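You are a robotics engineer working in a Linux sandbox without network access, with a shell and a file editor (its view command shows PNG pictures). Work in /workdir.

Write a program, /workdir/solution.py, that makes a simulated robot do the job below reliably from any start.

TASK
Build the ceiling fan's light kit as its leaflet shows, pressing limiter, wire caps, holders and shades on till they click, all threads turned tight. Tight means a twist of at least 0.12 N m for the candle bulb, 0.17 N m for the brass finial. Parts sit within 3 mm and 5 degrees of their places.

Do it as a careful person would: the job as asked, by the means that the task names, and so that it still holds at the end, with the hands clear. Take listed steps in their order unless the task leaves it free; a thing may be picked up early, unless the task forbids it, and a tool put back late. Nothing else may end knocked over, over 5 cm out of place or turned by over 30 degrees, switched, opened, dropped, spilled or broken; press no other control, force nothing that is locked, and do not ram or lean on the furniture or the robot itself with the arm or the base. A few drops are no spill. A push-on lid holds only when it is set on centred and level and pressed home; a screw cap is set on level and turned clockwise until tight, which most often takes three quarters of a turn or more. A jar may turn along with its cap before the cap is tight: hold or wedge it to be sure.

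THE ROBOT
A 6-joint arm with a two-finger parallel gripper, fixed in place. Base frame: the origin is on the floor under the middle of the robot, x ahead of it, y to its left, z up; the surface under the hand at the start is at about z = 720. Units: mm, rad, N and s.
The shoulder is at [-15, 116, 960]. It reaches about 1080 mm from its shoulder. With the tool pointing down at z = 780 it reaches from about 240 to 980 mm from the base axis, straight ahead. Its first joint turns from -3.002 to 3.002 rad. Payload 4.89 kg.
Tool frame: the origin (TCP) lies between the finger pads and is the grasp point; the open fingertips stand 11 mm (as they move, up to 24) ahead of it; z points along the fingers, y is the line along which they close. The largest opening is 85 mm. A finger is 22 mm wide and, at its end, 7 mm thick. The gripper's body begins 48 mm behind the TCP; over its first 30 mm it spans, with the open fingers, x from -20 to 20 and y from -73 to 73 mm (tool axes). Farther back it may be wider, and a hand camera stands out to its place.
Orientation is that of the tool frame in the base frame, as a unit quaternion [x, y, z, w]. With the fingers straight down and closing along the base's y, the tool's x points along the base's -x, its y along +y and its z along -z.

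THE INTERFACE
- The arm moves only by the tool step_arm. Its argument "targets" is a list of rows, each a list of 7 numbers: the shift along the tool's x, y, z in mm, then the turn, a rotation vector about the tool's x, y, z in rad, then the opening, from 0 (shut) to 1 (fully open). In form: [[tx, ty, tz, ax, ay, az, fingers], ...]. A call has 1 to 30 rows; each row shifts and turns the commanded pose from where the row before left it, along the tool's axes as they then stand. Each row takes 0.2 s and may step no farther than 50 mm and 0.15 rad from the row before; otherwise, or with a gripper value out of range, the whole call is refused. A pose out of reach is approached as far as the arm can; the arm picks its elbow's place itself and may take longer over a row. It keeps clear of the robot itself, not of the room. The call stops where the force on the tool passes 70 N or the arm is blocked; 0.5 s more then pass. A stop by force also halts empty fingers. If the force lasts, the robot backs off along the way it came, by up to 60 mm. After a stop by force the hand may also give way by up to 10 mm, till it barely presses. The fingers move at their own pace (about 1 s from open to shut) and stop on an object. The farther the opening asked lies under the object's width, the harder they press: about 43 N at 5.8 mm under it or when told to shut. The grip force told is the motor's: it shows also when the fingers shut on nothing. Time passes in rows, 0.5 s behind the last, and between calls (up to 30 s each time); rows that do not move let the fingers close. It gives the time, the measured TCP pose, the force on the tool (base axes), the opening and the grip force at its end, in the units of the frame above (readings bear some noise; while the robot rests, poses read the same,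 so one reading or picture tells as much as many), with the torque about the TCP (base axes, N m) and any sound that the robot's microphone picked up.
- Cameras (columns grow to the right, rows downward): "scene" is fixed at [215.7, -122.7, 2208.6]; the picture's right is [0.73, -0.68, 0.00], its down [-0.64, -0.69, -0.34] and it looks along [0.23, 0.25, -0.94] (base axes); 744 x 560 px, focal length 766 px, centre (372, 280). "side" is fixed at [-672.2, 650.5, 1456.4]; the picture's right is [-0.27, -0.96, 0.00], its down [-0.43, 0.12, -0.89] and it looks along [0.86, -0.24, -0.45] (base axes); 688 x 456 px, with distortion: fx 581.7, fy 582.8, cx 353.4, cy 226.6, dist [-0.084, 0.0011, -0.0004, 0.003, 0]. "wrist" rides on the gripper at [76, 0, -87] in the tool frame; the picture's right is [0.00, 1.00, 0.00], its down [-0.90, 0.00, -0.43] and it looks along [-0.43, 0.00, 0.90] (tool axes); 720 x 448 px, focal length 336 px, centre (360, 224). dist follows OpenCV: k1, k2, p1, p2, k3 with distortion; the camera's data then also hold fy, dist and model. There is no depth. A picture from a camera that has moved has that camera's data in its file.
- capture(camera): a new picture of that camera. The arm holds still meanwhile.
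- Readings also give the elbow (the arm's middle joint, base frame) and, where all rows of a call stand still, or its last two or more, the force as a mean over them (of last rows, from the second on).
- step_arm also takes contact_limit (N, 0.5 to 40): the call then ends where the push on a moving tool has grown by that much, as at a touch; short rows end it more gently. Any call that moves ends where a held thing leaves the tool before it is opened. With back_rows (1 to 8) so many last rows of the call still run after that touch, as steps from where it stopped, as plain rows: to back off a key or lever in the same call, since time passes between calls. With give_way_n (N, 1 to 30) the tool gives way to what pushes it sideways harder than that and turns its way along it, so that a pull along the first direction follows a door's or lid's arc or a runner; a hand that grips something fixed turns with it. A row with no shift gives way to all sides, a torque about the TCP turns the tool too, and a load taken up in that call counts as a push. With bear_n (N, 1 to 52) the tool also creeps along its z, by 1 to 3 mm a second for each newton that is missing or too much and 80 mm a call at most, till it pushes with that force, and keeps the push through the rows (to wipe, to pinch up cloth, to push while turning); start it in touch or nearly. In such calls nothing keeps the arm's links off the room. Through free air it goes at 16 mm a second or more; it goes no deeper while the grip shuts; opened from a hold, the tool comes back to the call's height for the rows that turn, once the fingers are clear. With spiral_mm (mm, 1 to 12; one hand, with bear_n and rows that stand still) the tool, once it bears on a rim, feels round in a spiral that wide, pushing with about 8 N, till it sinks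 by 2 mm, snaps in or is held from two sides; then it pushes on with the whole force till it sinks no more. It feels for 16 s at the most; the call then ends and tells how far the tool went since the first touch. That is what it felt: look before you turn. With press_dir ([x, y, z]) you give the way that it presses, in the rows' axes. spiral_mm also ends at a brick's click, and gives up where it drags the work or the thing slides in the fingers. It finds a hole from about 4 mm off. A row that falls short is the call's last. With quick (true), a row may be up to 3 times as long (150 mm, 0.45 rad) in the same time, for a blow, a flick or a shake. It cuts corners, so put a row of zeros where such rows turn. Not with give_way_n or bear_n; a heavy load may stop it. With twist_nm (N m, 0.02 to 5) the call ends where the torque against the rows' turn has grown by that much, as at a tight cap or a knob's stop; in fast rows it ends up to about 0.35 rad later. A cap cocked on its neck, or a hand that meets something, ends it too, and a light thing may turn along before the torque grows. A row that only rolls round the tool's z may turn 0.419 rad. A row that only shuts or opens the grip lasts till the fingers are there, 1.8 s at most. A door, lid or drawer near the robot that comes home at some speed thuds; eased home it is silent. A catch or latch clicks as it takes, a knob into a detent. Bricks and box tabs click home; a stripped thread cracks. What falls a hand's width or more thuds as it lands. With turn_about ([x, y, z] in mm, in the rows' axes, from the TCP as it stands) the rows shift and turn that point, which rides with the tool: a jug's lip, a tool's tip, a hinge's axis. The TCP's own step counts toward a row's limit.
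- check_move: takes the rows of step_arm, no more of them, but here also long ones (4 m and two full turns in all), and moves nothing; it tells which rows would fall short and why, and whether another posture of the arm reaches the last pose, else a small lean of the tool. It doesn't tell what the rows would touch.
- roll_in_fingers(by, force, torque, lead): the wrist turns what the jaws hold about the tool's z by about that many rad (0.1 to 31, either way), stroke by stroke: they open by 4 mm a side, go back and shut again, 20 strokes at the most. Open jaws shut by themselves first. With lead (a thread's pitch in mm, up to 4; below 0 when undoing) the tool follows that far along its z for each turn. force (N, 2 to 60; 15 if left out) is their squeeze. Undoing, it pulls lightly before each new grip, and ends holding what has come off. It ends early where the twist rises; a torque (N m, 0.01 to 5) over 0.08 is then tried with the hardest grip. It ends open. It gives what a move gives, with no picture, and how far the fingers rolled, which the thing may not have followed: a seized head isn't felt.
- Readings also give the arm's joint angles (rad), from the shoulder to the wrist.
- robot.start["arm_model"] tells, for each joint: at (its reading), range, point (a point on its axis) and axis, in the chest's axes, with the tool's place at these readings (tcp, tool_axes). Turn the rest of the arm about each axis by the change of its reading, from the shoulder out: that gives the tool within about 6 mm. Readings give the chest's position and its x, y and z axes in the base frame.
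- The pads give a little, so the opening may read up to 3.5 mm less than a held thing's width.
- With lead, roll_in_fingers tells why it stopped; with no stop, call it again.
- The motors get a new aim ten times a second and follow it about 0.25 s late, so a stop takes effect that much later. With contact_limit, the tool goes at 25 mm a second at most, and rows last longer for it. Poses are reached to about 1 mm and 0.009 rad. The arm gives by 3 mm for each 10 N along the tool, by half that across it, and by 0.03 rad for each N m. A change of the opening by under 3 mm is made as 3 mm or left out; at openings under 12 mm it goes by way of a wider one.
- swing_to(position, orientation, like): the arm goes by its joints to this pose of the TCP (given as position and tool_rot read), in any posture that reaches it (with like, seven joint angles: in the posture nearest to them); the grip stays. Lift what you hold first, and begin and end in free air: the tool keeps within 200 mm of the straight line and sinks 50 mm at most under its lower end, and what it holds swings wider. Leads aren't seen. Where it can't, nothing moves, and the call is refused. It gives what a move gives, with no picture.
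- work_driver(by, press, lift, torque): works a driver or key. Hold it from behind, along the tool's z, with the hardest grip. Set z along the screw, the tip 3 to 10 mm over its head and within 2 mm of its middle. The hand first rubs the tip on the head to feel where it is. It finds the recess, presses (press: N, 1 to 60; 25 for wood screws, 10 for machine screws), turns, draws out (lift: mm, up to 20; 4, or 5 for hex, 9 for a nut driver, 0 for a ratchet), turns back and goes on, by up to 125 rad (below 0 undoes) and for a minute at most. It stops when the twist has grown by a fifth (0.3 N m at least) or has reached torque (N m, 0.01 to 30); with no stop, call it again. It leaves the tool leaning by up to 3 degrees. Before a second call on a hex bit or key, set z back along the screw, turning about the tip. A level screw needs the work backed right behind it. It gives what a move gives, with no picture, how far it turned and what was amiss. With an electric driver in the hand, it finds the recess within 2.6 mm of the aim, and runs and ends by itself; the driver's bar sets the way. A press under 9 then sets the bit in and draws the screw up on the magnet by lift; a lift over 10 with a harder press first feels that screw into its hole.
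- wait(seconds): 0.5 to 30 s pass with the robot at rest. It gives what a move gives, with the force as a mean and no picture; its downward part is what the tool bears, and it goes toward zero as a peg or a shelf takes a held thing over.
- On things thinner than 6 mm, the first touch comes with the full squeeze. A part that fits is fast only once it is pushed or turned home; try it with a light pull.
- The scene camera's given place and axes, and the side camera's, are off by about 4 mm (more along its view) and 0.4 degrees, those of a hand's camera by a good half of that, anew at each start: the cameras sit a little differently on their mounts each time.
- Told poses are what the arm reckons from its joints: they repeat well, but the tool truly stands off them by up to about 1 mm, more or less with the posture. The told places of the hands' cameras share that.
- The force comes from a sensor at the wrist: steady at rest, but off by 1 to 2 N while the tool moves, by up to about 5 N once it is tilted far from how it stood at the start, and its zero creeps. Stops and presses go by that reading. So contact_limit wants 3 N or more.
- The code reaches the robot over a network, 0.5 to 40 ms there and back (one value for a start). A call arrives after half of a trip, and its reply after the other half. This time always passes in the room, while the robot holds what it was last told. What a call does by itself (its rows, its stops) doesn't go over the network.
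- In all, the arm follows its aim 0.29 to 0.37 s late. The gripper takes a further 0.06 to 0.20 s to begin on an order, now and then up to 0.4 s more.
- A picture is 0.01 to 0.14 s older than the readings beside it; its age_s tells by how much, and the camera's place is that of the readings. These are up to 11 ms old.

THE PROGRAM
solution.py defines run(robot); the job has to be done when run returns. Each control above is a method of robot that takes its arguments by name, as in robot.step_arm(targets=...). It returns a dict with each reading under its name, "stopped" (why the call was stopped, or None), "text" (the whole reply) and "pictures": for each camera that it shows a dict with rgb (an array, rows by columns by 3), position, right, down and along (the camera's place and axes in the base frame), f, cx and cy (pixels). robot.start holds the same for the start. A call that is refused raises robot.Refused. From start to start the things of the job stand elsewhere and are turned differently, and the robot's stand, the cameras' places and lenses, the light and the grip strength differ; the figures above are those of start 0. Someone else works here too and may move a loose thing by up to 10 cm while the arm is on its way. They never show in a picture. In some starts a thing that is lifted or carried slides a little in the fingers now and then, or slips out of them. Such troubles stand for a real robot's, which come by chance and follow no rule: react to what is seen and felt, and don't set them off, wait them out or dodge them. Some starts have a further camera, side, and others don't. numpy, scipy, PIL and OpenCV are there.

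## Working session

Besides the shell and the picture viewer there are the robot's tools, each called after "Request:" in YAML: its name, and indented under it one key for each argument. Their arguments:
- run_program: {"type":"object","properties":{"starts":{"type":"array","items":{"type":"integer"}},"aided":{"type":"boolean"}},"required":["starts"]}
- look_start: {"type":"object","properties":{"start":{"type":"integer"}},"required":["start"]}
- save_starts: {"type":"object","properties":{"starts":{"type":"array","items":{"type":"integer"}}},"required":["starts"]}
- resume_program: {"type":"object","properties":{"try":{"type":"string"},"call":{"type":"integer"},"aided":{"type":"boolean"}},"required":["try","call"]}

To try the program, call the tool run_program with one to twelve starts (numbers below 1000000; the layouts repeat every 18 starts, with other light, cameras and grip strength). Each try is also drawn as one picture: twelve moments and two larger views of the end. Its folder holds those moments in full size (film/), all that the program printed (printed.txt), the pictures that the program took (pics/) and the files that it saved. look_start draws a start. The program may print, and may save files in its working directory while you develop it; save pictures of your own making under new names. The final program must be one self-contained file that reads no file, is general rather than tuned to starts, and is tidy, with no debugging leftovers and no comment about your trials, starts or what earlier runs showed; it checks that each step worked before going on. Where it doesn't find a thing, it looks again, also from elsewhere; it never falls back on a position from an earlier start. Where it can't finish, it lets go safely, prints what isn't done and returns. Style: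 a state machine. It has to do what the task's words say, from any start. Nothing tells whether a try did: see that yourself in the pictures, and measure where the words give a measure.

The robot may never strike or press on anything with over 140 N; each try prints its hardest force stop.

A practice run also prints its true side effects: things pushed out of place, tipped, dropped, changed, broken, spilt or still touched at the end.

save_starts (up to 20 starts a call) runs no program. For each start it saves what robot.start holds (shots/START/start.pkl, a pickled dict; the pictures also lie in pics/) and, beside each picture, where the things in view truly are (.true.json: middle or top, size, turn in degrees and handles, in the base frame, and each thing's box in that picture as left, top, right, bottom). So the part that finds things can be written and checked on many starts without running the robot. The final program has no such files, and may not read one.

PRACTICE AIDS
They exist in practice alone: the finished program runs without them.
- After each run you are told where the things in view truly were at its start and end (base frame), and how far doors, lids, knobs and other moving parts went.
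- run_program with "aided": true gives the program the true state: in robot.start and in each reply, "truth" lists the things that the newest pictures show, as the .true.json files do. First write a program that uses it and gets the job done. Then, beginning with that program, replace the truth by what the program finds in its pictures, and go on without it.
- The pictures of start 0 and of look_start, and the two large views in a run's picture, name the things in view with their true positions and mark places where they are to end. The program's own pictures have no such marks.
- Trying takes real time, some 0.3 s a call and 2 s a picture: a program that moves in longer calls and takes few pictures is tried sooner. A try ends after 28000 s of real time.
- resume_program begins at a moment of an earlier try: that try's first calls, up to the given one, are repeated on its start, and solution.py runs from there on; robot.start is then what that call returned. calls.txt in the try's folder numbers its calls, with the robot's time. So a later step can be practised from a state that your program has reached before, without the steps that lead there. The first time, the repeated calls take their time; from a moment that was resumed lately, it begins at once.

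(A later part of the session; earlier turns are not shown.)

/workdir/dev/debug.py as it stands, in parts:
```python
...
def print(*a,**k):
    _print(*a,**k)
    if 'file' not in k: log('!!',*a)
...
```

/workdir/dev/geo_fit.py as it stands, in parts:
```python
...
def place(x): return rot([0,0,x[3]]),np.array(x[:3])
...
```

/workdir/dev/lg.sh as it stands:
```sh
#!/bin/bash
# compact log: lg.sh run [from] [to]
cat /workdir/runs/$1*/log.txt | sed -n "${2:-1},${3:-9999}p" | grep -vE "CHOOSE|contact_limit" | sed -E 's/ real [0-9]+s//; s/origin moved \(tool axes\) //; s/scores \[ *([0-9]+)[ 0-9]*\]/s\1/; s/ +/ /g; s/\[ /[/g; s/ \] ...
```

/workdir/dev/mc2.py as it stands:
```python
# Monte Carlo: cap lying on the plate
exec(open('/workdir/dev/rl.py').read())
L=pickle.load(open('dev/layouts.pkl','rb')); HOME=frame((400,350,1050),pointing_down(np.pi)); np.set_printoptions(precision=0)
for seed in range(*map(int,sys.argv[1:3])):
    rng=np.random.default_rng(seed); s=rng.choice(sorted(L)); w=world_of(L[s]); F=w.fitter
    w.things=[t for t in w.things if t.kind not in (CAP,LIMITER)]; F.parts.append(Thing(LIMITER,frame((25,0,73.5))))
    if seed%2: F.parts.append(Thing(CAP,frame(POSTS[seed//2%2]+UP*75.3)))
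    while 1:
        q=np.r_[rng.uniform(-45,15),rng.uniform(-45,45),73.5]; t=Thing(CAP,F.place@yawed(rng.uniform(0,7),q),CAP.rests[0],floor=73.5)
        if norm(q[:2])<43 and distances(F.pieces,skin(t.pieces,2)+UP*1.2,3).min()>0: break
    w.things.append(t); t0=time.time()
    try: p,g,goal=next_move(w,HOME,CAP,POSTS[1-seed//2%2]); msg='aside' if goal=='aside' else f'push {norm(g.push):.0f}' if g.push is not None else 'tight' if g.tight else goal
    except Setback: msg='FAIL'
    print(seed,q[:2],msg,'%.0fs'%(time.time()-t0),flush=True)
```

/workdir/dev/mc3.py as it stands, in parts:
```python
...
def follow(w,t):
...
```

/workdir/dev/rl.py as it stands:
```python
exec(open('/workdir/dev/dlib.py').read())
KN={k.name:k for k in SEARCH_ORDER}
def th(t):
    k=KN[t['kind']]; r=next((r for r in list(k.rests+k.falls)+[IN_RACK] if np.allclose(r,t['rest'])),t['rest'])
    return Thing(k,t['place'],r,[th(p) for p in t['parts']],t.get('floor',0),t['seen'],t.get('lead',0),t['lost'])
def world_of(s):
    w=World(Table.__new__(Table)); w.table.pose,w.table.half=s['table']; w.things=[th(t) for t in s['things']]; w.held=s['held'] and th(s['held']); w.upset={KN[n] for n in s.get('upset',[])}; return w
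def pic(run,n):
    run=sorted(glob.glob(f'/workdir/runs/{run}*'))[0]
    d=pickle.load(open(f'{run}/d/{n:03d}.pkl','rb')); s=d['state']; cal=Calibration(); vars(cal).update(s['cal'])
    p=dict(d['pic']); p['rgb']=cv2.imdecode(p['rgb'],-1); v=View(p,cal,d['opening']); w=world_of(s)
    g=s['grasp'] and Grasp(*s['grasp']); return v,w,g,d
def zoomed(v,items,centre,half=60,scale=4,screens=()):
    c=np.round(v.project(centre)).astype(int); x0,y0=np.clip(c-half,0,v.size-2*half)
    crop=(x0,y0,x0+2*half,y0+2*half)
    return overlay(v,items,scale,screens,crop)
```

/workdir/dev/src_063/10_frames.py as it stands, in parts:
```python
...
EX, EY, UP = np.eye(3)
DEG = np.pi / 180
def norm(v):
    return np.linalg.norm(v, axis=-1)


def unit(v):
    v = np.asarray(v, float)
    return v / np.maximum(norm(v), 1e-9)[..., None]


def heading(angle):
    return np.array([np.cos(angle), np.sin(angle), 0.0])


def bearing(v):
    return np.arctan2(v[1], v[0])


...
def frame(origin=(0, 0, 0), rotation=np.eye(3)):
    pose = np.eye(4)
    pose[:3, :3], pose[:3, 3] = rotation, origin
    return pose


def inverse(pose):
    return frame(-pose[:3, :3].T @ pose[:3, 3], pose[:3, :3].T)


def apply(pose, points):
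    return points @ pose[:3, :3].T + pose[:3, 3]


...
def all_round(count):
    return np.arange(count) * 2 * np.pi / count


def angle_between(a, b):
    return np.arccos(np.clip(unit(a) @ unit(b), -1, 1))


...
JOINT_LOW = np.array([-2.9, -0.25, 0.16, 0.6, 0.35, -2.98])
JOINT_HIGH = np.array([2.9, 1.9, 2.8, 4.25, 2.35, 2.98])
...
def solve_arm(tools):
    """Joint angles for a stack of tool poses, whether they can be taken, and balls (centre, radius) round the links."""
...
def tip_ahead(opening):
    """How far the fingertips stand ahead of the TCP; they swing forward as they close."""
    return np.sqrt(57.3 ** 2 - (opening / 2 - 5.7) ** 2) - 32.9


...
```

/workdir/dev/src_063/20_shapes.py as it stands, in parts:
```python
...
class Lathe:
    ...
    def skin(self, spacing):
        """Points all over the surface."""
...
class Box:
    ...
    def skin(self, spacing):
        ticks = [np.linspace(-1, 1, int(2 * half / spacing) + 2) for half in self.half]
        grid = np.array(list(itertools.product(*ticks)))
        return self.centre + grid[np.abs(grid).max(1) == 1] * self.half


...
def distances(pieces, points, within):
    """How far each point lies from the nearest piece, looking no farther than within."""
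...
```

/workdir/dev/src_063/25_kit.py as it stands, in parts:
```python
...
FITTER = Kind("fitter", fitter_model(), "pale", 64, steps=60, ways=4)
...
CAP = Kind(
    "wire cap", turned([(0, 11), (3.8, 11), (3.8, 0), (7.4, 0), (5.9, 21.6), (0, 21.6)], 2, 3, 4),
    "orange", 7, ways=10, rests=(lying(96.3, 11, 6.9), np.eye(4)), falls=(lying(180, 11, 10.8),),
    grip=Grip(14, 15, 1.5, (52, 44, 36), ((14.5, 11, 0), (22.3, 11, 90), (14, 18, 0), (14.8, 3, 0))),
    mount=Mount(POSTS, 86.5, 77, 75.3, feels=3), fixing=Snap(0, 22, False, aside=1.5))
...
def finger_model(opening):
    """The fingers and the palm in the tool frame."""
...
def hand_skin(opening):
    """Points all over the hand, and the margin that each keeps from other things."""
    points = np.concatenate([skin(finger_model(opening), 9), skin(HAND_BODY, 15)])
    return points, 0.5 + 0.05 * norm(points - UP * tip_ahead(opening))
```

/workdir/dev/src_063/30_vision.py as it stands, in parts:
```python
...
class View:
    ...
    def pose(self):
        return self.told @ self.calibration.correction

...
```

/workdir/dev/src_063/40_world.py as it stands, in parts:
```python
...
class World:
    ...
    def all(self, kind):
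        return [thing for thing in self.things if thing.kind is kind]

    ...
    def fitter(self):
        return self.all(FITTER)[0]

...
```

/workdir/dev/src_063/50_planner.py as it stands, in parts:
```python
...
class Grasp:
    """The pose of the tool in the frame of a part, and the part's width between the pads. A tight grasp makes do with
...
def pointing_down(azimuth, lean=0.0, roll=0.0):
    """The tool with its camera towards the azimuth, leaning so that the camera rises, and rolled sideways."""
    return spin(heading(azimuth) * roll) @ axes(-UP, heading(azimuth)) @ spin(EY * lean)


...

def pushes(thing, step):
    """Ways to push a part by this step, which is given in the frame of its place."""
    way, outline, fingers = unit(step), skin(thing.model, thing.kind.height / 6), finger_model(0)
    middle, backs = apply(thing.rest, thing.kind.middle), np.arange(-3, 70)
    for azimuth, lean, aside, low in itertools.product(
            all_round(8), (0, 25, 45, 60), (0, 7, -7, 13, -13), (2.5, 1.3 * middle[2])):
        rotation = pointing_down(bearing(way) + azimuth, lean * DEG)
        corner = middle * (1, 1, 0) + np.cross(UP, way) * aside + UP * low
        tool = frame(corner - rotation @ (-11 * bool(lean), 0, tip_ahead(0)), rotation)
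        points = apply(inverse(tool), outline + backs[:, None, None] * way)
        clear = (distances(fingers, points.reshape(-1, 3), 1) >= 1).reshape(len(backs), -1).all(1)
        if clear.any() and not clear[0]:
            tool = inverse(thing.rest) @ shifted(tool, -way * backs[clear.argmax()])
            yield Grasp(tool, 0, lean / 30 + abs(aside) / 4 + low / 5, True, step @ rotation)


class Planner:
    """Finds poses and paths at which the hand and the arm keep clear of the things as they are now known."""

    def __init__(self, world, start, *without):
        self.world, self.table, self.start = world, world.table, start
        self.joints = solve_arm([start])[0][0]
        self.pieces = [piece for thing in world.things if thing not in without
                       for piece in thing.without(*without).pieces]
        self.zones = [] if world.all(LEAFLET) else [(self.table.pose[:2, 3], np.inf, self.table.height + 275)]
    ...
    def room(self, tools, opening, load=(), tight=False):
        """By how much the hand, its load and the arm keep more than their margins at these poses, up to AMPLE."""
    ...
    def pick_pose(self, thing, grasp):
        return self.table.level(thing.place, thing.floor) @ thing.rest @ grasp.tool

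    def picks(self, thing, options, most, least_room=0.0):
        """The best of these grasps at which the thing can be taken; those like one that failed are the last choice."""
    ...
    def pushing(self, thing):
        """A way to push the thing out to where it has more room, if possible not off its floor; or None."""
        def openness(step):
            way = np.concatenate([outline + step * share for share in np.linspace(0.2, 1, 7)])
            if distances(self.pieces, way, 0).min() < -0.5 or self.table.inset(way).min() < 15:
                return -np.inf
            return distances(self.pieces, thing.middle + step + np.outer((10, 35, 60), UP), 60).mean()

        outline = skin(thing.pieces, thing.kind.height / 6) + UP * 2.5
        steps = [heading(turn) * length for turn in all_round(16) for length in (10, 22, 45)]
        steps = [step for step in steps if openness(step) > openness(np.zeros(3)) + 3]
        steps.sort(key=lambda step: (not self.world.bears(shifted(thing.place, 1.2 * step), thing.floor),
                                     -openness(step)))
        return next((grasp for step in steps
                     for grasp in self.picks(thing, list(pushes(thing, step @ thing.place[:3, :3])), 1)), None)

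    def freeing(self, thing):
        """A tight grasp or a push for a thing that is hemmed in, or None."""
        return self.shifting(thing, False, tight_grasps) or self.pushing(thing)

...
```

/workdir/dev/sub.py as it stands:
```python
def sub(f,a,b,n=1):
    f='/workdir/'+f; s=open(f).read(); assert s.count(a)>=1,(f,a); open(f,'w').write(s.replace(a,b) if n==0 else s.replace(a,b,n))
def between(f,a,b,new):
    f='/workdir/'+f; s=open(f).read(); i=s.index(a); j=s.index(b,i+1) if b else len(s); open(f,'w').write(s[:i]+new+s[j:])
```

Request:
run_program:
  starts: [500009,65,70,71,72,73,74,75]

```text
start 500009: the program ran to its end; ended at 1745 s after 830 calls; force stops 0; side effects: none; picture: runs/063_start500009/film.png
truly, at the start (base frame, mm): fan light fitter middle [548.0, 281.0, 791.0], turned 57.0 degrees; hub cover middle [809.0, 106.0, 747.0], turned -51.0 degrees; shade holder middle [378.0, 155.0, 730.0], turned -54.0 degrees; candle bulb middle [410.0, 72.0, 738.0], turned -133.0 degrees; glass shade middle [205.0, 598.0, 768.0], turned -128.0 degrees; shade holder middle [528.0, 10.0, 730.0], turned -72.0 degrees; candle bulb middle [732.0, 201.0, 738.0], turned 42.0 degrees; glass shade middle [363.0, 536.0, 768.0], turned 113.0 degrees; shade holder middle [597.0, -73.0, 730.0], turned 114.0 degrees; candle bulb middle [687.0, -142.0, 738.0], turned 63.0 degrees; glass shade middle [300.0, 322.0, 768.0], turned -42.0 degrees; shade holder middle [871.0, -48.0, 730.0], turned -129.0 degrees; candle bulb middle [754.0, -215.0, 738.0], turned -174.0 degrees; glass shade middle [179.0, 415.0, 768.0], turned -111.0 degrees; wire cap middle [415.0, 451.0, 727.0], turned 131.0 degrees; wire cap middle [438.0, 402.0, 727.0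], turned -71.0 degrees
truly, at the end (base frame, mm): fan light fitter middle [544.0, 282.0, 791.0], turned 52.0 degrees; hub cover middle [544.0, 282.0, 821.0], turned -38.0 degrees; shade holder middle [655.0, 295.0, 796.0], turned -107.0 degrees; candle bulb middle [433.0, 269.0, 848.0], turned -96.0 degrees; glass shade middle [433.0, 269.0, 838.0], turned 129.0 degrees; shade holder middle [531.0, 393.0, 796.0], turned -3.0 degrees; candle bulb middle [655.0, 295.0, 848.0], turned -30.0 degrees; glass shade middle [531.0, 393.0, 838.0], turned 132.0 degrees; shade holder middle [557.0, 171.0, 796.0], turned -7.0 degrees; candle bulb middle [531.0, 393.0, 848.0], turned -165.0 degrees; glass shade middle [655.0, 295.0, 838.0], turned -110.0 degrees; shade holder middle [433.0, 269.0, 796.0], turned -175.0 degrees; candle bulb middle [557.0, 171.0, 848.0], turned -125.0 degrees; glass shade middle [557.0, 171.0, 838.0], turned 44.0 degrees; wire cap middle [517.0, 278.0, 807.0], turned -120.0 degrees; wire cap middle [546.0, 255.0, 807.0], turned -60.0 degrees
The light kit is built.

start 65: the program ran to its end; ended at 1854 s after 903 calls; force stops 0; side effects: none; picture: runs/063_start65/film.png
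truly, at the start (base frame, mm): fan light fitter middle [559.0, 205.0, 791.0], turned -45.0 degrees; hub cover middle [826.0, 48.0, 747.0], turned -45.0 degrees; shade holder middle [493.0, 23.0, 730.0], turned -54.0 degrees; candle bulb middle [872.0, -96.0, 736.0], turned -7.0 degrees; glass shade middle [279.0, 651.0, 768.0], turned -114.0 degrees; shade holder middle [616.0, 6.0, 730.0], turned -50.0 degrees; candle bulb middle [659.0, 100.0, 736.0], turned 171.0 degrees; glass shade middle [505.0, 494.0, 768.0], turned -73.0 degrees; shade holder middle [649.0, -101.0, 730.0], turned 54.0 degrees; candle bulb middle [972.0, 80.0, 738.0], turned 90.0 degrees; glass shade middle [409.0, 334.0, 768.0], turned -46.0 degrees; shade holder middle [881.0, -191.0, 730.0], turned -64.0 degrees; candle bulb middle [770.0, 211.0, 738.0], turned -138.0 degrees; glass shade middle [245.0, 442.0, 768.0], turned 62.0 degrees; wire cap middle [668.0, 353.0, 727.0], turned -84.0 degrees; wire cap middle [731.0, 268.0, 727.0], turned 97.0 degrees
truly, at the end (base frame, mm): fan light fitter middle [561.0, 209.0, 791.0], turned -48.0 degrees; hub cover middle [561.0, 209.0, 821.0], turned -27.0 degrees; shade holder middle [672.0, 203.0, 796.0], turned -111.0 degrees; candle bulb middle [672.0, 203.0, 848.0], turned 44.0 degrees; glass shade middle [449.0, 214.0, 838.0], turned 120.0 degrees; shade holder middle [566.0, 321.0, 796.0], turned -3.0 degrees; candle bulb middle [566.0, 321.0, 848.0], turned 103.0 degrees; glass shade middle [566.0, 321.0, 838.0], turned -66.0 degrees; shade holder middle [555.0, 97.0, 796.0], turned -88.0 degrees; candle bulb middle [449.0, 214.0, 848.0], turned -109.0 degrees; glass shade middle [672.0, 203.0, 838.0], turned 109.0 degrees;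 shade holder middle [449.0, 214.0, 796.0], turned -111.0 degrees; candle bulb middle [555.0, 97.0, 848.0], turned -136.0 degrees; glass shade middle [555.0, 97.0, 838.0], turned -174.0 degrees; wire cap middle [533.0, 211.0, 807.0], turned 172.0 degrees; wire cap middle [561.0, 236.0, 807.0], turned 81.0 degrees
The light kit is built.

start 70: the program ran to its end; ended at 1869 s after 925 calls; force stops 0; side effects: none; picture: runs/063_start70/film.png
truly, at the start (base frame, mm): fan light fitter middle [559.0, 347.0, 791.0], turned -45.0 degrees; hub cover middle [872.0, 321.0, 747.0], turned -66.0 degrees; shade holder middle [575.0, 155.0, 730.0], turned -37.0 degrees; candle bulb middle [895.0, -118.0, 738.0], turned 10.0 degrees; glass shade middle [282.0, 699.0, 768.0], turned 11.0 degrees; shade holder middle [630.0, 77.0, 730.0], turned 1.0 degrees; candle bulb middle [822.0, 106.0, 736.0], turned 31.0 degrees; glass shade middle [412.0, 597.0, 768.0], turned 143.0 degrees; shade holder middle [718.0, 38.0, 730.0], turned -41.0 degrees; candle bulb middle [695.0, 462.0, 738.0], turned 43.0 degrees; glass shade middle [346.0, 404.0, 768.0], turned 123.0 degrees; shade holder middle [940.0, 33.0, 730.0], turned -136.0 degrees; candle bulb middle [962.0, 211.0, 738.0], turned -166.0 degrees; glass shade middle [183.0, 547.0, 768.0], turned -22.0 degrees; wire cap middle [488.0, 479.0, 727.0], turned 137.0 degrees; wire cap middle [440.0, 470.0, 727.0], turned 35.0 degrees
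truly, at the end (base frame, mm): fan light fitter middle [557.0, 347.0, 791.0], turned -45.0 degrees; hub cover middle [556.0, 347.0, 821.0], turned -56.0 degrees; shade holder middle [669.0, 346.0, 796.0], turned -137.0 degrees; candle bulb middle [445.0, 347.0, 848.0], turned -90.0 degrees; glass shade middle [445.0, 347.0, 838.0], turned -131.0 degrees; shade holder middle [557.0, 459.0, 796.0], turned 50.0 degrees; candle bulb middle [557.0, 459.0, 848.0], turned 106.0 degrees; glass shade middle [557.0, 459.0, 838.0], turned 142.0 degrees; shade holder middle [556.0, 235.0, 796.0], turned 174.0 degrees; candle bulb middle [669.0, 346.0, 848.0], turned -50.0 degrees; glass shade middle [669.0, 346.0, 838.0], turned -161.0 degrees; shade holder middle [445.0, 347.0, 796.0], turned 172.0 degrees; candle bulb middle [556.0, 235.0, 848.0], turned -71.0 degrees; glass shade middle [556.0, 235.0, 838.0], turned -143.0 degrees; wire cap middle [556.0, 374.0, 807.0], turned 62.0 degrees; wire cap middle [529.0, 348.0, 807.0], turned 41.0 degrees
The light kit is built.

start 71: the program ran to its end; ended at 2172 s after 1031 calls; force stops 0; side effects: none; picture: runs/063_start71/film.png
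truly, at the start (base frame, mm): fan light fitter middle [665.0, 241.0, 791.0], turned -45.0 degrees; hub cover middle [1021.0, 161.0, 747.0], turned 158.0 degrees; shade holder middle [689.0, 57.0, 730.0], turned 52.0 degrees; candle bulb middle [858.0, 122.0, 738.0], turned 55.0 degrees; glass shade middle [536.0, 571.0, 768.0], turned 22.0 degrees; shade holder middle [752.0, -20.0, 730.0], turned -24.0 degrees; candle bulb middle [949.0, 64.0, 738.0], turned 135.0 degrees; glass shade middle [653.0, 475.0, 768.0], turned 36.0 degrees; shade holder middle [874.0, 251.0, 730.0], turned 67.0 degrees; candle bulb middle [1015.0, -86.0, 738.0], turned -153.0 degrees; glass shade middle [465.0, 325.0, 768.0], turned -55.0 degrees; shade holder middle [1114.0, -25.0, 730.0], turned -34.0 degrees; candle bulb middle [860.0, -114.0, 738.0], turned -138.0 degrees; glass shade middle [303.0, 577.0, 768.0], turned 68.0 degrees; wire cap middle [553.0, 403.0, 727.0], turned -37.0 degrees; wire cap middle [745.0, 356.0, 727.0], turned 165.0 degrees
truly, at the end (base frame, mm): fan light fitter middle [665.0, 242.0, 791.0], turned -46.0 degrees; hub cover middle [664.0, 242.0, 821.0], turned 159.0 degrees; shade holder middle [777.0, 239.0, 796.0], turned -56.0 degrees; candle bulb middle [777.0, 239.0, 848.0], turned -58.0 degrees; glass shade middle [667.0, 354.0, 838.0], turned -1.0 degrees; shade holder middle [662.0, 130.0, 796.0], turned -179.0 degrees; candle bulb middle [667.0, 354.0, 848.0], turned -177.0 degrees; glass shade middle [553.0, 244.0, 838.0], turned -29.0 degrees; shade holder middle [667.0, 354.0, 796.0], turned 91.0 degrees; candle bulb middle [553.0, 244.0, 848.0], turned -152.0 degrees; glass shade middle [777.0, 239.0, 838.0], turned 127.0 degrees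; shade holder middle [553.0, 244.0, 796.0], turned 59.0 degrees; candle bulb middle [662.0, 130.0, 848.0], turned -120.0 degrees; glass shade middle [662.0, 130.0, 838.0], turned 29.0 degrees; wire cap middle [637.0, 243.0, 807.0], turned 168.0 degrees; wire cap middle [665.0, 269.0, 807.0], turned 99.0 degrees
holder: the part slipped out of the fingers
holder: the part slipped out of the fingers
shade: the part slipped out of the fingers
The light kit is built.

start 72: the program ran to its end; ended at 1757 s after 848 calls; force stops 0; side effects: none; picture: runs/063_start72/film.png
truly, at the start (base frame, mm): fan light fitter middle [511.0, 313.0, 791.0], turned -49.0 degrees; hub cover middle [853.0, 213.0, 747.0], turned 170.0 degrees; shade holder middle [558.0, 105.0, 730.0], turned -49.0 degrees; candle bulb middle [645.0, 464.0, 738.0], turned 163.0 degrees; glass shade middle [304.0, 694.0, 768.0], turned -138.0 degrees; shade holder middle [609.0, -7.0, 730.0], turned -41.0 degrees; candle bulb middle [649.0, 213.0, 738.0], turned 171.0 degrees; glass shade middle [414.0, 591.0, 768.0], turned 175.0 degrees; shade holder middle [858.0, -130.0, 730.0], turned -92.0 degrees; candle bulb middle [759.0, 275.0, 738.0], turned 9.0 degrees; glass shade middle [330.0, 449.0, 768.0], turned -42.0 degrees; shade holder middle [888.0, 43.0, 730.0], turned 15.0 degrees; candle bulb middle [684.0, 15.0, 738.0], turned 127.0 degrees; glass shade middle [216.0, 565.0, 768.0], turned 152.0 degrees; wire cap middle [409.0, 211.0, 727.0], turned 26.0 degrees; wire cap middle [441.0, 189.0, 727.0], turned 64.0 degrees
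truly, at the end (base frame, mm): fan light fitter middle [513.0, 313.0, 791.0], turned -53.0 degrees; hub cover middle [513.0, 312.0, 821.0], turned -180.0 degrees; shade holder middle [624.0, 297.0, 796.0], turned -114.0 degrees; candle bulb middle [624.0, 297.0, 848.0], turned -65.0 degrees; glass shade middle [402.0, 329.0, 838.0], turned 100.0 degrees; shade holder middle [529.0, 424.0, 796.0], turned 4.0 degrees; candle bulb middle [402.0, 329.0, 848.0], turned 156.0 degrees; glass shade middle [529.0, 424.0, 838.0], turned 172.0 degrees; shade holder middle [402.0, 329.0, 796.0], turned -137.0 degrees; candle bulb middle [529.0, 424.0, 848.0], turned -17.0 degrees; glass shade middle [624.0, 297.0, 838.0], turned 32.0 degrees; shade holder middle [498.0, 202.0, 796.0], turned -134.0 degrees; candle bulb middle [498.0, 202.0, 848.0], turned -76.0 degrees; glass shade middle [498.0, 202.0, 838.0], turned 31.0 degrees; wire cap middle [486.0, 318.0, 807.0], turned -161.0 degrees; wire cap middle [516.0, 340.0, 807.0], turned 57.0 degrees
The light kit is built.

start 73: the program ran to its end; ended at 1921 s after 913 calls; force stops 0; side effects: none; picture: runs/063_start73/film.png
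truly, at the start (base frame, mm): fan light fitter middle [602.0, 127.0, 791.0], turned -43.0 degrees; hub cover middle [861.0, -58.0, 747.0], turned -45.0 degrees; shade holder middle [619.0, -102.0, 730.0], turned -61.0 degrees; candle bulb middle [775.0, -23.0, 736.0], turned -122.0 degrees; glass shade middle [410.0, 512.0, 768.0], turned 180.0 degrees; shade holder middle [943.0, -165.0, 730.0], turned 133.0 degrees; candle bulb middle [889.0, 43.0, 738.0], turned -145.0 degrees; glass shade middle [481.0, 314.0, 768.0], turned 47.0 degrees; shade holder middle [727.0, -202.0, 730.0], turned -20.0 degrees; candle bulb middle [822.0, 111.0, 738.0], turned 56.0 degrees; glass shade middle [371.0, 170.0, 768.0], turned -45.0 degrees; shade holder middle [986.0, -260.0, 730.0], turned 129.0 degrees; candle bulb middle [970.0, 79.0, 738.0], turned 140.0 degrees; glass shade middle [239.0, 334.0, 768.0], turned -149.0 degrees; wire cap middle [745.0, 73.0, 727.0], turned 3.0 degrees; wire cap middle [734.0, 181.0, 727.0], turned 34.0 degrees
truly, at the end (base frame, mm): fan light fitter middle [601.0, 126.0, 791.0], turned -42.0 degrees; hub cover middle [601.0, 126.0, 821.0], turned -33.0 degrees; shade holder middle [713.0, 132.0, 796.0], turned -104.0 degrees; candle bulb middle [595.0, 238.0, 848.0], turned 96.0 degrees; glass shade middle [489.0, 120.0, 838.0], turned 74.0 degrees; shade holder middle [607.0, 14.0, 796.0], turned -4.0 degrees; candle bulb middle [607.0, 14.0, 848.0], turned -90.0 degrees; glass shade middle [713.0, 132.0, 838.0], turned -42.0 degrees; shade holder middle [595.0, 238.0, 796.0], turned 57.0 degrees; candle bulb middle [713.0, 132.0, 848.0], turned -63.0 degrees; glass shade middle [595.0, 238.0, 838.0], turned -58.0 degrees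; shade holder middle [489.0, 120.0, 796.0], turned 145.0 degrees; candle bulb middle [489.0, 120.0, 848.0], turned -76.0 degrees; glass shade middle [607.0, 14.0, 838.0], turned -27.0 degrees; wire cap middle [599.0, 153.0, 807.0], turned 57.0 degrees; wattage limiter middle [620.0, 109.0, 805.0], turned -42.0 degrees
limiter: the place to put the part down is no longer free
The light kit is built.

start 74: the program ran to its end; ended at 1785 s after 856 calls; force stops 0; side effects: none; picture: runs/063_start74/film.png
truly, at the start (base frame, mm): fan light fitter middle [549.0, 156.0, 791.0], turned -44.0 degrees; hub cover middle [828.0, -27.0, 747.0], turned -49.0 degrees; shade holder middle [787.0, 118.0, 730.0], turned 44.0 degrees; candle bulb middle [542.0, -47.0, 738.0], turned 152.0 degrees; glass shade middle [246.0, 550.0, 768.0], turned -161.0 degrees; shade holder middle [950.0, 32.0, 730.0], turned -12.0 degrees; candle bulb middle [739.0, 48.0, 738.0], turned -40.0 degrees; glass shade middle [431.0, 386.0, 768.0], turned 92.0 degrees; shade holder middle [713.0, -171.0, 730.0], turned -51.0 degrees; candle bulb middle [877.0, -166.0, 738.0], turned 94.0 degrees; glass shade middle [361.0, 227.0, 768.0], turned -55.0 degrees; shade holder middle [804.0, -260.0, 730.0], turned -158.0 degrees; candle bulb middle [617.0, -130.0, 738.0], turned -165.0 degrees; glass shade middle [225.0, 339.0, 768.0], turned -53.0 degrees; wire cap middle [439.0, 32.0, 727.0], turned -60.0 degrees; wire cap middle [412.0, 111.0, 727.0], turned 173.0 degrees
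truly, at the end (base frame, mm): fan light fitter middle [549.0, 160.0, 791.0], turned -47.0 degrees; hub cover middle [549.0, 160.0, 821.0], turned -37.0 degrees; shade holder middle [661.0, 156.0, 796.0], turned -106.0 degrees; candle bulb middle [437.0, 164.0, 848.0], turned -59.0 degrees; glass shade middle [437.0, 164.0, 838.0], turned 98.0 degrees; shade holder middle [545.0, 48.0, 796.0], turned 179.0 degrees; candle bulb middle [661.0, 156.0, 848.0], turned -55.0 degrees; glass shade middle [553.0, 272.0, 838.0], turned 100.0 degrees; shade holder middle [553.0, 272.0, 796.0], turned 18.0 degrees; candle bulb middle [545.0, 48.0, 848.0], turned -89.0 degrees; glass shade middle [661.0, 156.0, 838.0], turned -134.0 degrees; shade holder middle [437.0, 164.0, 796.0], turned 137.0 degrees; candle bulb middle [553.0, 272.0, 848.0], turned 73.0 degrees; glass shade middle [545.0, 48.0, 838.0], turned 75.0 degrees; wire cap middle [549.0, 188.0, 807.0], turned 55.0 degrees; wattage limiter middle [566.0, 142.0, 805.0], turned -47.0 degrees
cover: the part slipped out of the fingers
The light kit is built.

start 75: the program ran to its end; ended at 1821 s after 867 calls; force stops 0; side effects: none; picture: runs/063_start75/film.png
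truly, at the start (base frame, mm): fan light fitter middle [523.0, 241.0, 791.0], turned -45.0 degrees; hub cover middle [876.0, 252.0, 747.0], turned 152.0 degrees; shade holder middle [549.0, 56.0, 730.0], turned -51.0 degrees; candle bulb middle [666.0, 332.0, 738.0], turned -159.0 degrees; glass shade middle [380.0, 609.0, 768.0], turned -58.0 degrees; shade holder middle [601.0, -15.0, 730.0], turned -44.0 degrees; candle bulb middle [735.0, 252.0, 738.0], turned -127.0 degrees; glass shade middle [502.0, 463.0, 768.0], turned -44.0 degrees; shade holder middle [706.0, -120.0, 730.0], turned 111.0 degrees; candle bulb middle [774.0, -182.0, 738.0], turned -131.0 degrees; glass shade middle [370.0, 396.0, 768.0], turned -44.0 degrees; shade holder middle [806.0, 110.0, 730.0], turned -19.0 degrees; candle bulb middle [852.0, -106.0, 738.0], turned 96.0 degrees; glass shade middle [189.0, 543.0, 768.0], turned 119.0 degrees; wire cap middle [285.0, 283.0, 727.0], turned 31.0 degrees; wire cap middle [465.0, 112.0, 727.0], turned 121.0 degrees
truly, at the end (base frame, mm): fan light fitter middle [522.0, 245.0, 791.0], turned -46.0 degrees; hub cover middle [523.0, 245.0, 821.0], turned 147.0 degrees; shade holder middle [634.0, 243.0, 796.0], turned -77.0 degrees; candle bulb middle [520.0, 133.0, 848.0], turned -119.0 degrees; glass shade middle [520.0, 133.0, 838.0], turned -158.0 degrees; shade holder middle [525.0, 357.0, 796.0], turned 18.0 degrees; candle bulb middle [410.0, 247.0, 848.0], turned 60.0 degrees; glass shade middle [525.0, 357.0, 838.0], turned -43.0 degrees; shade holder middle [410.0, 247.0, 796.0], turned 77.0 degrees; candle bulb middle [525.0, 357.0, 848.0], turned 85.0 degrees; glass shade middle [634.0, 243.0, 838.0], turned 74.0 degrees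; shade holder middle [520.0, 133.0, 796.0], turned -172.0 degrees; candle bulb middle [634.0, 243.0, 848.0], turned -38.0 degrees; glass shade middle [410.0, 247.0, 838.0], turned 34.0 degrees; wire cap middle [495.0, 246.0, 807.0], turned -175.0 degrees; wire cap middle [522.0, 273.0, 807.0], turned 46.0 degrees
The light kit is built.
```

```bash
cd /workdir; W=150 dev/lg.sh 063_start500009 | grep -E "plan wire|other|NEW"; W=150 dev/lg.sh 063_start71 | grep -A7 -E "slipped" | grep -vE "RECOVER|SEARCH|FETCH"; du -sh runs; df -h . | tail -1
```

```text
c77 p20 plan wire cap [438.5 401.1 727.2] handy tilt 96 w 14 lean 0
c102 p23 plan wire cap [366.7 711.6 727.1] seat tilt 96 w 14 lean 36
c143 p30 plan wire cap [415.5 451. 727.8] handy tilt 96 w 14 lean 14
c166 p33 plan wire cap [366.7 711.6 727.1] seat tilt 96 w 14 lean 36
c482 p82 !! holder: the part slipped out of the fingers
c487 p83 other holder moved [1106.2 -28.4 730.8] [1113.5 -29.2 730.8] score 0.72 n330
c487 p83 plan holder [1113.5 -29.2 730.8] handy tilt 0 w 58 lean 50
c492 p84 saw holder [1.3 -0.2 -0.5 0.1 -0.3 -1.] score 0.72 n288 
c496 p85 saw holder [0.2 -0.3 -0.2 0.1 0.1 -0.7] score 0.72 n333 
--
c527 p88 !! holder: the part slipped out of the fingers
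c530 p89 other holder moved [369.9 753.5 730.8] [370.6 714.1 730.8] score 0.65 n350
c530 p89 plan holder [370.6 714.1 730.8] seat tilt 0 w 58 lean 0
c533 p90 saw holder [0.5 0 -0.4 0 0 -0.4] score 0.66 n247 
c537 p91 saw holder [0.2 0.1 -0.2 -0.2 0.2 -3.5] score 0.68 n349 
--
c856 p135 !! shade: the part slipped out of the fingers
c875 p140 other shade moved [693.5 447.5 768.8] [591.7 465.2 759.] score 0.73 n372
c875 p140 plan shade [535.2 570. 768.6] seat tilt 0 w 6 lean 24
c878 p141 saw shade [0.2 0.4 0. 0.2 0.2 4.] score 0.74 n406 
c881 p142 saw shade [0.2 -0.1 -0.2 0. 0 3.1] score 0.72 n364 
9.9G	runs
/dev/vda        252G   12G   70G  15% /
```

```bash
cd /workdir && ls runs/062_start500009 runs/062_start66 | grep state | tr '\n' ' '; cat dev/one.py; cat build.sh; tail -22 dev/debug.py
```

```text
state_108.pkl state_134.pkl state_136.pkl state_156.pkl state_173.pkl state_45.pkl state_75.pkl state_76.pkl state_86.pkl state_104.pkl state_134.pkl state_148.pkl state_172.pkl state_204.pkl state_219.pkl state_222.pkl state_244.pkl state_259.pkl state_276.pkl state_279.pkl state_286.pkl state_289.pkl state_360.pkl state_363.pkl state_369.pkl state_379.pkl state_384.pkl state_394.pkl state_399.pkl state_409.pkl state_414.pkl state_424.pkl state_429.pkl state_439.pkl state_444.pkl state_447.pkl state_450.pkl state_453.pkl state_459.pkl state_469.pkl state_51.pkl state_79.pkl state_80.pkl _ck=Job.check
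def _check1(j):
    r=_ck(j)
    if j.seat.done: raise DevStop
    return r
_check1.__name__='check'; Job.check=_check1
#!/bin/bash
# build.sh            -> final program
# build.sh dev [state.pkl] [extra.py] -> with logging (and a saved state to resume from)
cd /workdir; cat src/*.py > solution.py
if [ "$1" = dev ]; then
  cat dev/debug.py >> solution.py
  if [ -n "$2" ] && [ "$2" != - ]; then python3 -c "
import sys,re; f=sys.argv[1]; print('RESUME='+repr(open(f,'rb').read())); print('RESUME_CALL='+re.search(r'state_(\d+)',f).group(1))" $2 >> solution.py; fi
  if [ -n "$3" ]; then cat $3 >> solution.py; fi
fi
python3 -m py_compile solution.py && wc -l solution.py
def _find(j):
    s=j.seat
    try: return _fp(j)
    finally:
        n=max(len(FITS)-CUR.get('nf',0),1); f=max(FITS[-n:],key=lambda f:f.score); p=inverse(j.world.fitter.place)@f.pose
        log('   part off home',p[:3,3]-s.place-UP*s.kind.mount.home,'tilt',round(angle_between(p[:3,2],UP)/DEG,1),n,round(float(f.score),2),f.count,vs_truth(s.kind,f.pose))
Job.find_part=_find
_print=print
def print(*a,**k):
    _print(*a,**k)
    if 'file' not in k: log('!!',*a)
RESUME=None
def run(robot):
    start=robot.start
    if RESUME and start['time']>1:
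        d=pickle.loads(RESUME); j=Job.__new__(Job); j.robot=Spy(robot); j.arm=Arm(j.robot); j.calibration=Calibration(); j.world=World(Table.__new__(Table)); j.grasp=j.dropped=None
        j.seat=Seat(FITTER,np.zeros(3)); j.part=j.goal=j.seat_pose=None; j.clicks=j.jams=0; restore(j,d); j.arm.aim=d['aim']; j.survey=j.choose; CUR['calls']=CUR['move']=RESUME_CALL
    else: j=Job(Spy(robot))
    CUR['job']=j
    try: j.run()
    except DevStop: _print('dev stop')
    log('END real',round(_time.time()-_T0))
```

```bash
cd /workdir && ./build.sh dev runs/062_start500009/state_173.pkl dev/one.py
```

```text
2429 solution.py
```

Request:
resume_program:
  try: "062_start500009"
  call: 173

```text
start 500009: the program ran to its end; ended at 1016 s after 287 calls; force stops 0; side effects: none; picture: runs/064_start500009/film.png
truly, at the start (base frame, mm): fan light fitter middle [548.0, 281.0, 791.0], turned 57.0 degrees; hub cover middle [809.0, 106.0, 747.0], turned -51.0 degrees; shade holder middle [378.0, 155.0, 730.0], turned -54.0 degrees; candle bulb middle [410.0, 72.0, 738.0], turned -133.0 degrees; glass shade middle [205.0, 598.0, 768.0], turned -128.0 degrees; shade holder middle [528.0, 10.0, 730.0], turned -72.0 degrees; candle bulb middle [732.0, 201.0, 738.0], turned 42.0 degrees; glass shade middle [363.0, 536.0, 768.0], turned 113.0 degrees; shade holder middle [597.0, -73.0, 730.0], turned 114.0 degrees; candle bulb middle [687.0, -142.0, 738.0], turned 63.0 degrees; glass shade middle [300.0, 322.0, 768.0], turned -42.0 degrees; shade holder middle [871.0, -48.0, 730.0], turned -129.0 degrees; candle bulb middle [754.0, -215.0, 738.0], turned -174.0 degrees; glass shade middle [179.0, 415.0, 768.0], turned -111.0 degrees; wire cap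 middle [415.0, 451.0, 727.0], turned 131.0 degrees; wire cap middle [438.0, 402.0, 727.0], turned -71.0 degrees
truly, at the end (base frame, mm): fan light fitter middle [548.0, 282.0, 791.0], turned 57.0 degrees; hub cover middle [809.0, 106.0, 747.0], turned -51.0 degrees; shade holder middle [378.0, 155.0, 730.0], turned -54.0 degrees; candle bulb middle [410.0, 72.0, 738.0], turned -133.0 degrees; glass shade middle [205.0, 598.0, 768.0], turned -128.0 degrees; shade holder middle [528.0, 10.0, 730.0], turned -72.0 degrees; candle bulb middle [732.0, 201.0, 738.0], turned 42.0 degrees; glass shade middle [363.0, 536.0, 768.0], turned 113.0 degrees; shade holder middle [597.0, -73.0, 730.0], turned 114.0 degrees; candle bulb middle [687.0, -142.0, 738.0], turned 63.0 degrees; glass shade middle [16.0, 539.0, 768.0], turned 4.0 degrees; shade holder middle [871.0, -48.0, 730.0], turned -129.0 degrees; candle bulb middle [754.0, -215.0, 738.0], turned -174.0 degrees; glass shade middle [179.0, 415.0, 768.0], turned -111.0 degrees; wire cap middle [553.0, 255.0, 807.0], turned -84.0 degrees; wire cap middle [535.0, 382.0, 727.0], turned -14.0 degrees
Not done: wire cap, cover, finial, holder, holder, holder, holder, bulb, bulb, bulb, bulb, shade, shade, shade, shade
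```

```bash
cd /workdir && W=150 dev/lg.sh 064_start500009 | grep -vE "FETCH|SEARCH|CARRY|PARK" | head -50;  W=150 dev/lg.sh 064_start500009 | tail -1
```

```text
c173 p0 plan wire cap [534.1 383.5 727.3] handy tilt 96 w 0 lean 45
c176 p1 saw wire cap LOST score 0.73 n6 
c198 p6 other wire cap moved [534.1 383.5 727.3] [532. 381. 727.3] score 0.73 n6
c198 p6 plan wire cap [532. 381. 727.3] handy tilt 96 w 0 lean 45
c201 p7 saw wire cap [0.4 -0.4 0 0. 0 -1.4] score 0.74 n15 
c201 p7 plan wire cap [532.5 380.5 727.3] handy tilt 96 w 0 lean 45
c203 p8 saw wire cap [-0.1 0. 0. 0 0. -0.3] score 0.81 n14 
c207 p9 saw wire cap [-0.1 0.8 0. 0 0. -0.5] score 0.70 n35 
c210 p9 feel short -0.6 F [-0.3, 0.3, 0.0]
c212 p9 feel short -0.1 F [-0.4, -0.1, -0.8]
c230 p13 other wire cap moved [532.9 426.4 727.4] [530.9 380.4 727.4] score 0.70 n35
c230 p13 plan wire cap [530.9 380.4 727.4] handy tilt 96 w 0 lean 45
c233 p14 saw wire cap [1. 0.6 0 0 0. 1.] score 0.84 n19 
c237 p15 saw wire cap [0.4 0.1 0.1 0. 0 -2.1] score 0.69 n33 
c240 p15 feel short -0.4 F [0.4, 0.0, -0.7]
c241 p15 feel short 0.1 F [0.2, 0.7, -1.1]
c266 p20 other wire cap moved [524.3 401.7 727.4] [531.5 381. 727.3] score 0.69 n33
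c266 p20 plan shade [300.7 322.1 768.1] aside tilt 0 w 6 lean 24
c269 p21 saw shade [-0.1 -0.4 0 -0.1 -0.1 -0.2] score 0.71 n343 
c273 p22 saw shade [0.3 0.1 -0.2 0. -0.1 4.] score 0.71 n378 
c276 p22 feel short 0.7 F [-0.5, 0.3, -0.3]
c282 p22 in hand: [-0.1 0.2 0.6 0.1 -0.1 0.1] still 0.73 slid 0.73 355 
c285 p23 feel short 1.5 F [0.6, 0.5, 1.2]
c288 p23 plan wire cap [531.5 381. 727.3] handy tilt 96 w 0 lean 45
c293 p24 saw wire cap [0. 0. 0. 0. 0. 0.] score 0.69 n33 
c297 p25 saw wire cap [-0.3 0.1 0. 0. 0 2.5] score 0.54 n48 
c300 p25 feel short 0.5 F [-0.2, -0.7, 0.1]
c301 p25 feel short 0.1 F [-0.2, -1.0, -0.3]
c320 p29 other wire cap moved [540.2 385.3 727.3] [535.5 382. 727.3] score 0.54 n48
c320 p29 plan wire cap [535.5 382. 727.3] handy tilt 96 w 0 lean 45
c325 p30 saw wire cap [-0.5 0.3 0. 0. 0 0.4] score 0.80 n17 
c329 p31 saw wire cap [-0.3 -0.1 0.1 0 0. -0.3] score 0.70 n37 
c332 p31 feel short 0.2 F [0.2, 0.1, -1.3]
c334 p31 feel short 0.5 F [0.1, 0.1, -0.3]
c344 p33 other wire cap moved [534.6 427.2 727.4] [535.3 381.3 727.3] score 0.70 n37
c344 p33 plan wire cap [535.3 381.3 727.3] handy tilt 96 w 0 lean 45
c347 p34 saw wire cap [-0.1 0.9 0. 0. 0 -6.1] score 0.76 n17 
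c347 p34 plan wire cap [535.2 382.2 727.3] handy tilt 96 w 0 lean 45
c349 p35 saw wire cap [0.1 -0.1 0. 0. 0 -0.4] score 0.78 n18 
c353 p36 saw wire cap [-0.3 0. 0.1 0 0. 1.4] score 0.74 n37 
c356 p36 feel short 0.3 F [0.0, 0.3, -0.7]
c358 p36 feel short 0.5 F [-0.2, -0.2, -0.9]
c368 p38 other wire cap moved [534.1 427.1 727.4] [535.6 381.8 727.3] score 0.74 n37
c368 p38 plan wire cap [535.6 381.8 727.3] handy tilt 96 w 0 lean 45
c371 p39 saw wire cap [-0.4 -0.1 0. 0. 0 2.1] score 0.68 n18 
c375 p40 saw wire cap [-0.1 0.6 0.1 0 0. -1.] score 0.77 n39 
c378 p40 feel short -0.4 F [-0.2, 0.8, -1.1]
c380 p40 feel short -0.2 F [-0.3, 0.0, -1.6]
c390 p42 other wire cap moved [534.2 427.2 727.4] [535.6 381.6 727.3] score 0.77 n39
c390 p42 plan wire cap [535.6 381.6 727.3] handy tilt 96 w 0 lean 45
c460 p56 END real 946
```

```bash
cd /workdir && python3 - <<'E'
exec(open('dev/sub.py').read())
f='src/50_planner.py'
between(f,'def pushes(','class Planner','''def pokes(thing):
    """Poses of the shut fingers with their lowest edge at about the middle of a part."""
    middle = apply(thing.rest, thing.kind.middle)
    for azimuth, lean, ahead, aside, low in itertools.product(
            all_round(24), (0, 25, 45, 58, 68), (3, -3), (0, 5, -5), (2.5, 1.3 * middle[2])):
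        rotation = pointing_down(azimuth, lean * DEG)
        edge = middle * (1, 1, 0) - heading(azimuth) * ahead + rotation[:, 1] * aside + UP * low
        tool = frame(edge - rotation @ (-11, 0, tip_ahead(0)), rotation)
        yield Grasp(inverse(thing.rest) @ tool, 0, lean / 30 + (abs(aside) - ahead) / 4 + low / 5, True)


def push_through(thing, poke, step):
    """The push that passes this pose and moves the part by this step, which is given in the frame of the part."""
    way, backs = unit(step) @ poke.tool[:3, :3], np.arange(0, 80, 2)
    points = apply(inverse(poke.tool), skin(thing.kind.pieces, thing.kind.height / 6)) + backs[:, None, None] * way
    back = backs[(distances(finger_model(0), points.reshape(-1, 3), 1) >= 1).reshape(len(backs), -1).all(1).argmax()]
    return replace(poke, tool=poke.tool @ frame(-way * back), push=way * (norm(step) + 2))


''')
between(f,'''        return next((grasp for step in steps
''','''    def freeing''','''        ways = [poke for poke in pokes(thing) if self.room([self.pick_pose(thing, poke)], 0, (), True) >= 0]
        ways = ways[::len(ways) // 60 + 1]
        options = ([push_through(thing, poke, step @ thing.pose[:3, :3]) for poke in ways] for step in steps)
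        return next((grasp for pushes in options for grasp in self.picks(thing, pushes, 1)), None)

''')
E
cat > dev/t73.py <<'E'
__name__='x'
exec(open('/workdir/dev/mc3.py').read())
print(pointing_down(0,45*DEG))
v,w,g,d=pic('064_start500009',15); cap=w.all(CAP)[0]; p=Planner(w,HOME,cap)
W=[k for k in pokes(cap) if p.room([p.pick_pose(cap,k)],0,(),True)>=0]; print(len(W))
for k in W[::len(W)//15+1]:
    t=p.pick_pose(cap,k); print(round(bearing(t[:3,2])/DEG),round(angle_between(t[:3,2],-UP)/DEG),apply(t,np.array([-11,0,tip_ahead(0)]))-cap.place[:3,3])
t0=time.time(); print(follow(w,cap),time.time()-t0)
E
python3 dev/t73.py
```

```text
[[ 0.71  0.    0.71]
 [ 0.   -1.    0.  ]
 [ 0.71  0.   -0.71]]
0
['FAIL'] 21.43015480041504
```

```bash
cd /workdir && sed -i 's/ - heading(azimuth) \* ahead/ + heading(azimuth) * ahead/; s/rotation @ (-11, 0, tip_ahead(0))/rotation @ (-11 * bool(lean), 0, tip_ahead(0))/' src/50_planner.py && cat > dev/t73.py <<'E'
__name__='x'
exec(open('/workdir/dev/mc3.py').read())
v,w,g,d=pic('064_start500009',15); cap=w.all(CAP)[0]; p=Planner(w,HOME,cap)
print(apply(inverse(w.fitter.place),cap.middle))
for az in range(-60,241,15):
  row=[]
  for lean in (45,58,68,76):
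    R=pointing_down(az*DEG,lean*DEG); t=frame(cap.place[:3,3]-3*heading(az*DEG)+UP*2.5-R@(-11,0,tip_ahead(0)),R)
    j,ok,balls,radii=solve_arm([t]); h,m=hand_skin(0); P=apply(t,h); s='' if ok[0] else 'J%d '%np.argmax((j[0]<JOINT_LOW)|(j[0]>JOINT_HIGH))
    for o in w.things:
        if o is cap: continue
        dd=distances(o.pieces,P,20)-.4*m; k=dd.argmin(); b=(distances(o.pieces,balls[0],100)-radii-12).min()
        if dd[k]<0: s+=f'{o.kind.name[:2]}{dd[k]:.0f}'+(f'({h[k][0]:.0f},{h[k][1]:.0f},{h[k][2]:.0f}) ' if o.kind is FITTER else ' ')
        if b<0: s+=f'A{o.kind.name[:2]} '
    tb=(P[:,2]-720-.4*m)[h[:,2]<0].min()
    if tb<0: s+=f'T{tb:.0f}'
    row.append(s.ljust(34))
  if az<60 or az>150: print(str(az).rjust(4),'|'.join(row))
E
python3 dev/t73.py
```

```text
[74.21 67.57  7.02]
 -60 fi-6(20,2,-22)                    |J4 fi-1(15,3,-8) Ash              |J4 Ash T-0                        |J4 Ash T-16                       
 -45 J4 fi-6(20,-2,-22)                |J4 fi-0(12,0,1) Ash               |J4 Ash T-0                        |J4 Ash T-16                       
 -30 fi-6(15,-3,-12)                   |J4 fi-2(12,0,1) Ash Ash Ash       |J4 Ash Ash Ash T-0                |J4 Ash Ash Ash Ash T-16           
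 -15 fi-5(20,-6,-13) Ash               |J4 fi-2(12,-0,1) Afi Ash Ash      |J4 Ash Ash Ash T-0                |J4 Ash Ash Ash T-16               
   0 fi-6(12,8,1) Ash                  |fi-1(12,8,9) Ash Ash              |fi-1(12,8,9) Ash Ash Aho Afi T-0  |J3 Ash Ash T-16                   
  15 fi-5(15,19,-7) Ash                |fi-2(15,15,-0) Ash Aho Afi        |J3 fi-1(12,8,9) Ash Aho Afi T-0   |J3 fi-3(-15,37,-25) Ash Aho Afi T-16
  30 J5 fi-6(15,32,-18) Ash            |J3 fi-9(-15,42,-31) Afi Ash Aho Abu Afi |J3 fi-14(-15,47,-38) Afi Ash Aho Abu Afi T-0|J3 fi-18(-15,52,-44) Afi Ash Aho Abu Afi T-16
  45 fi-16(-15,57,-51) Afi Ash         |fi-18(-8,62,-58) Afi Ash Aho Abu Afi |J3 fi-24(-15,47,-38) Afi Ash Aho Abu Afi T-0|J3 fi-25(-8,52,-44) Afi Aho Abu Afi T-16
 165 fi-6(15,-62,-58) Afi              |fi-11(-15,-42,-31) Afi            |fi-17(-15,-42,-31) Afi T-0        |fi-20(-15,-57,-51) Afi T-16       
 180 fi-3(15,-15,-0)                   |fi-2(-15,-37,-25)                 |Ale fi-5(-15,-42,-31) T-0         |Ale fi-7(-15,-42,-31) T-16        
 195 fi-1(11,-8,9)                     |Ale                               |le-1 Ale T-0                      |J2 le-5 Ale T-16                  
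 210 fi-1(11,-8,9)                     |Ale                               |le-4 Ale T-0                      |J2 le-5 Ale Afi T-16              
 225 Ale fi-3(15,9,-4)                 |Ale                               |le-5 Ale T-0                      |J2 le-5 Ale Afi T-16              
 240 Ale fi-4(15,9,-4)                 |Ale                               |le-4 Ale T-0                      |J2 le-4 Ale T-16                  
```

```bash
cd /workdir && (timeout 570 python3 dev/mc3.py 12 15 20 33 92 100 108 119 > /tmp/a.txt 2>&1 &) ; timeout 570 python3 dev/mc2.py 0 30 > /tmp/b.txt 2>&1; sleep 100; cat /tmp/a.txt; grep -vE "handy|tight|seat" /tmp/b.txt; wc -l /tmp/b.txt
```

```text
12 L 21 wire cap r 94 off arm 23 side 69 push47 aside ok 7s
15 L 32 limiter r 121 off arm 8 side 164 push47 aside ok 7s
20 L 31 wire cap r 111 off arm -1 side -147 push24 aside ok 6s
33 L 31 wire cap r 98 off arm 12 side 137 aside push12 FAIL 46s
92 L 14 wire cap r 102 off arm -9 side -122 aside push47 ok 19s
100 L 27 wire cap r 125 off arm -10 side -145 push12 aside tight 15s
108 L 0 wire cap r 103 off arm -2 side 39 push24 ok 8s
119 L 14 limiter r 92 off arm -20 side 47 FAIL 38s
7 [ 4. 27.] FAIL 43s
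10 [ 0. 29.] push 24 5s
15 [-24.  -4.] push 24 6s
24 [-21.   7.] push 24 5s
26 [-35.   5.] push 12 4s
28 [ 8. 24.] push 24 6s
29 [-15.   2.] FAIL 22s
30 /tmp/b.txt
```

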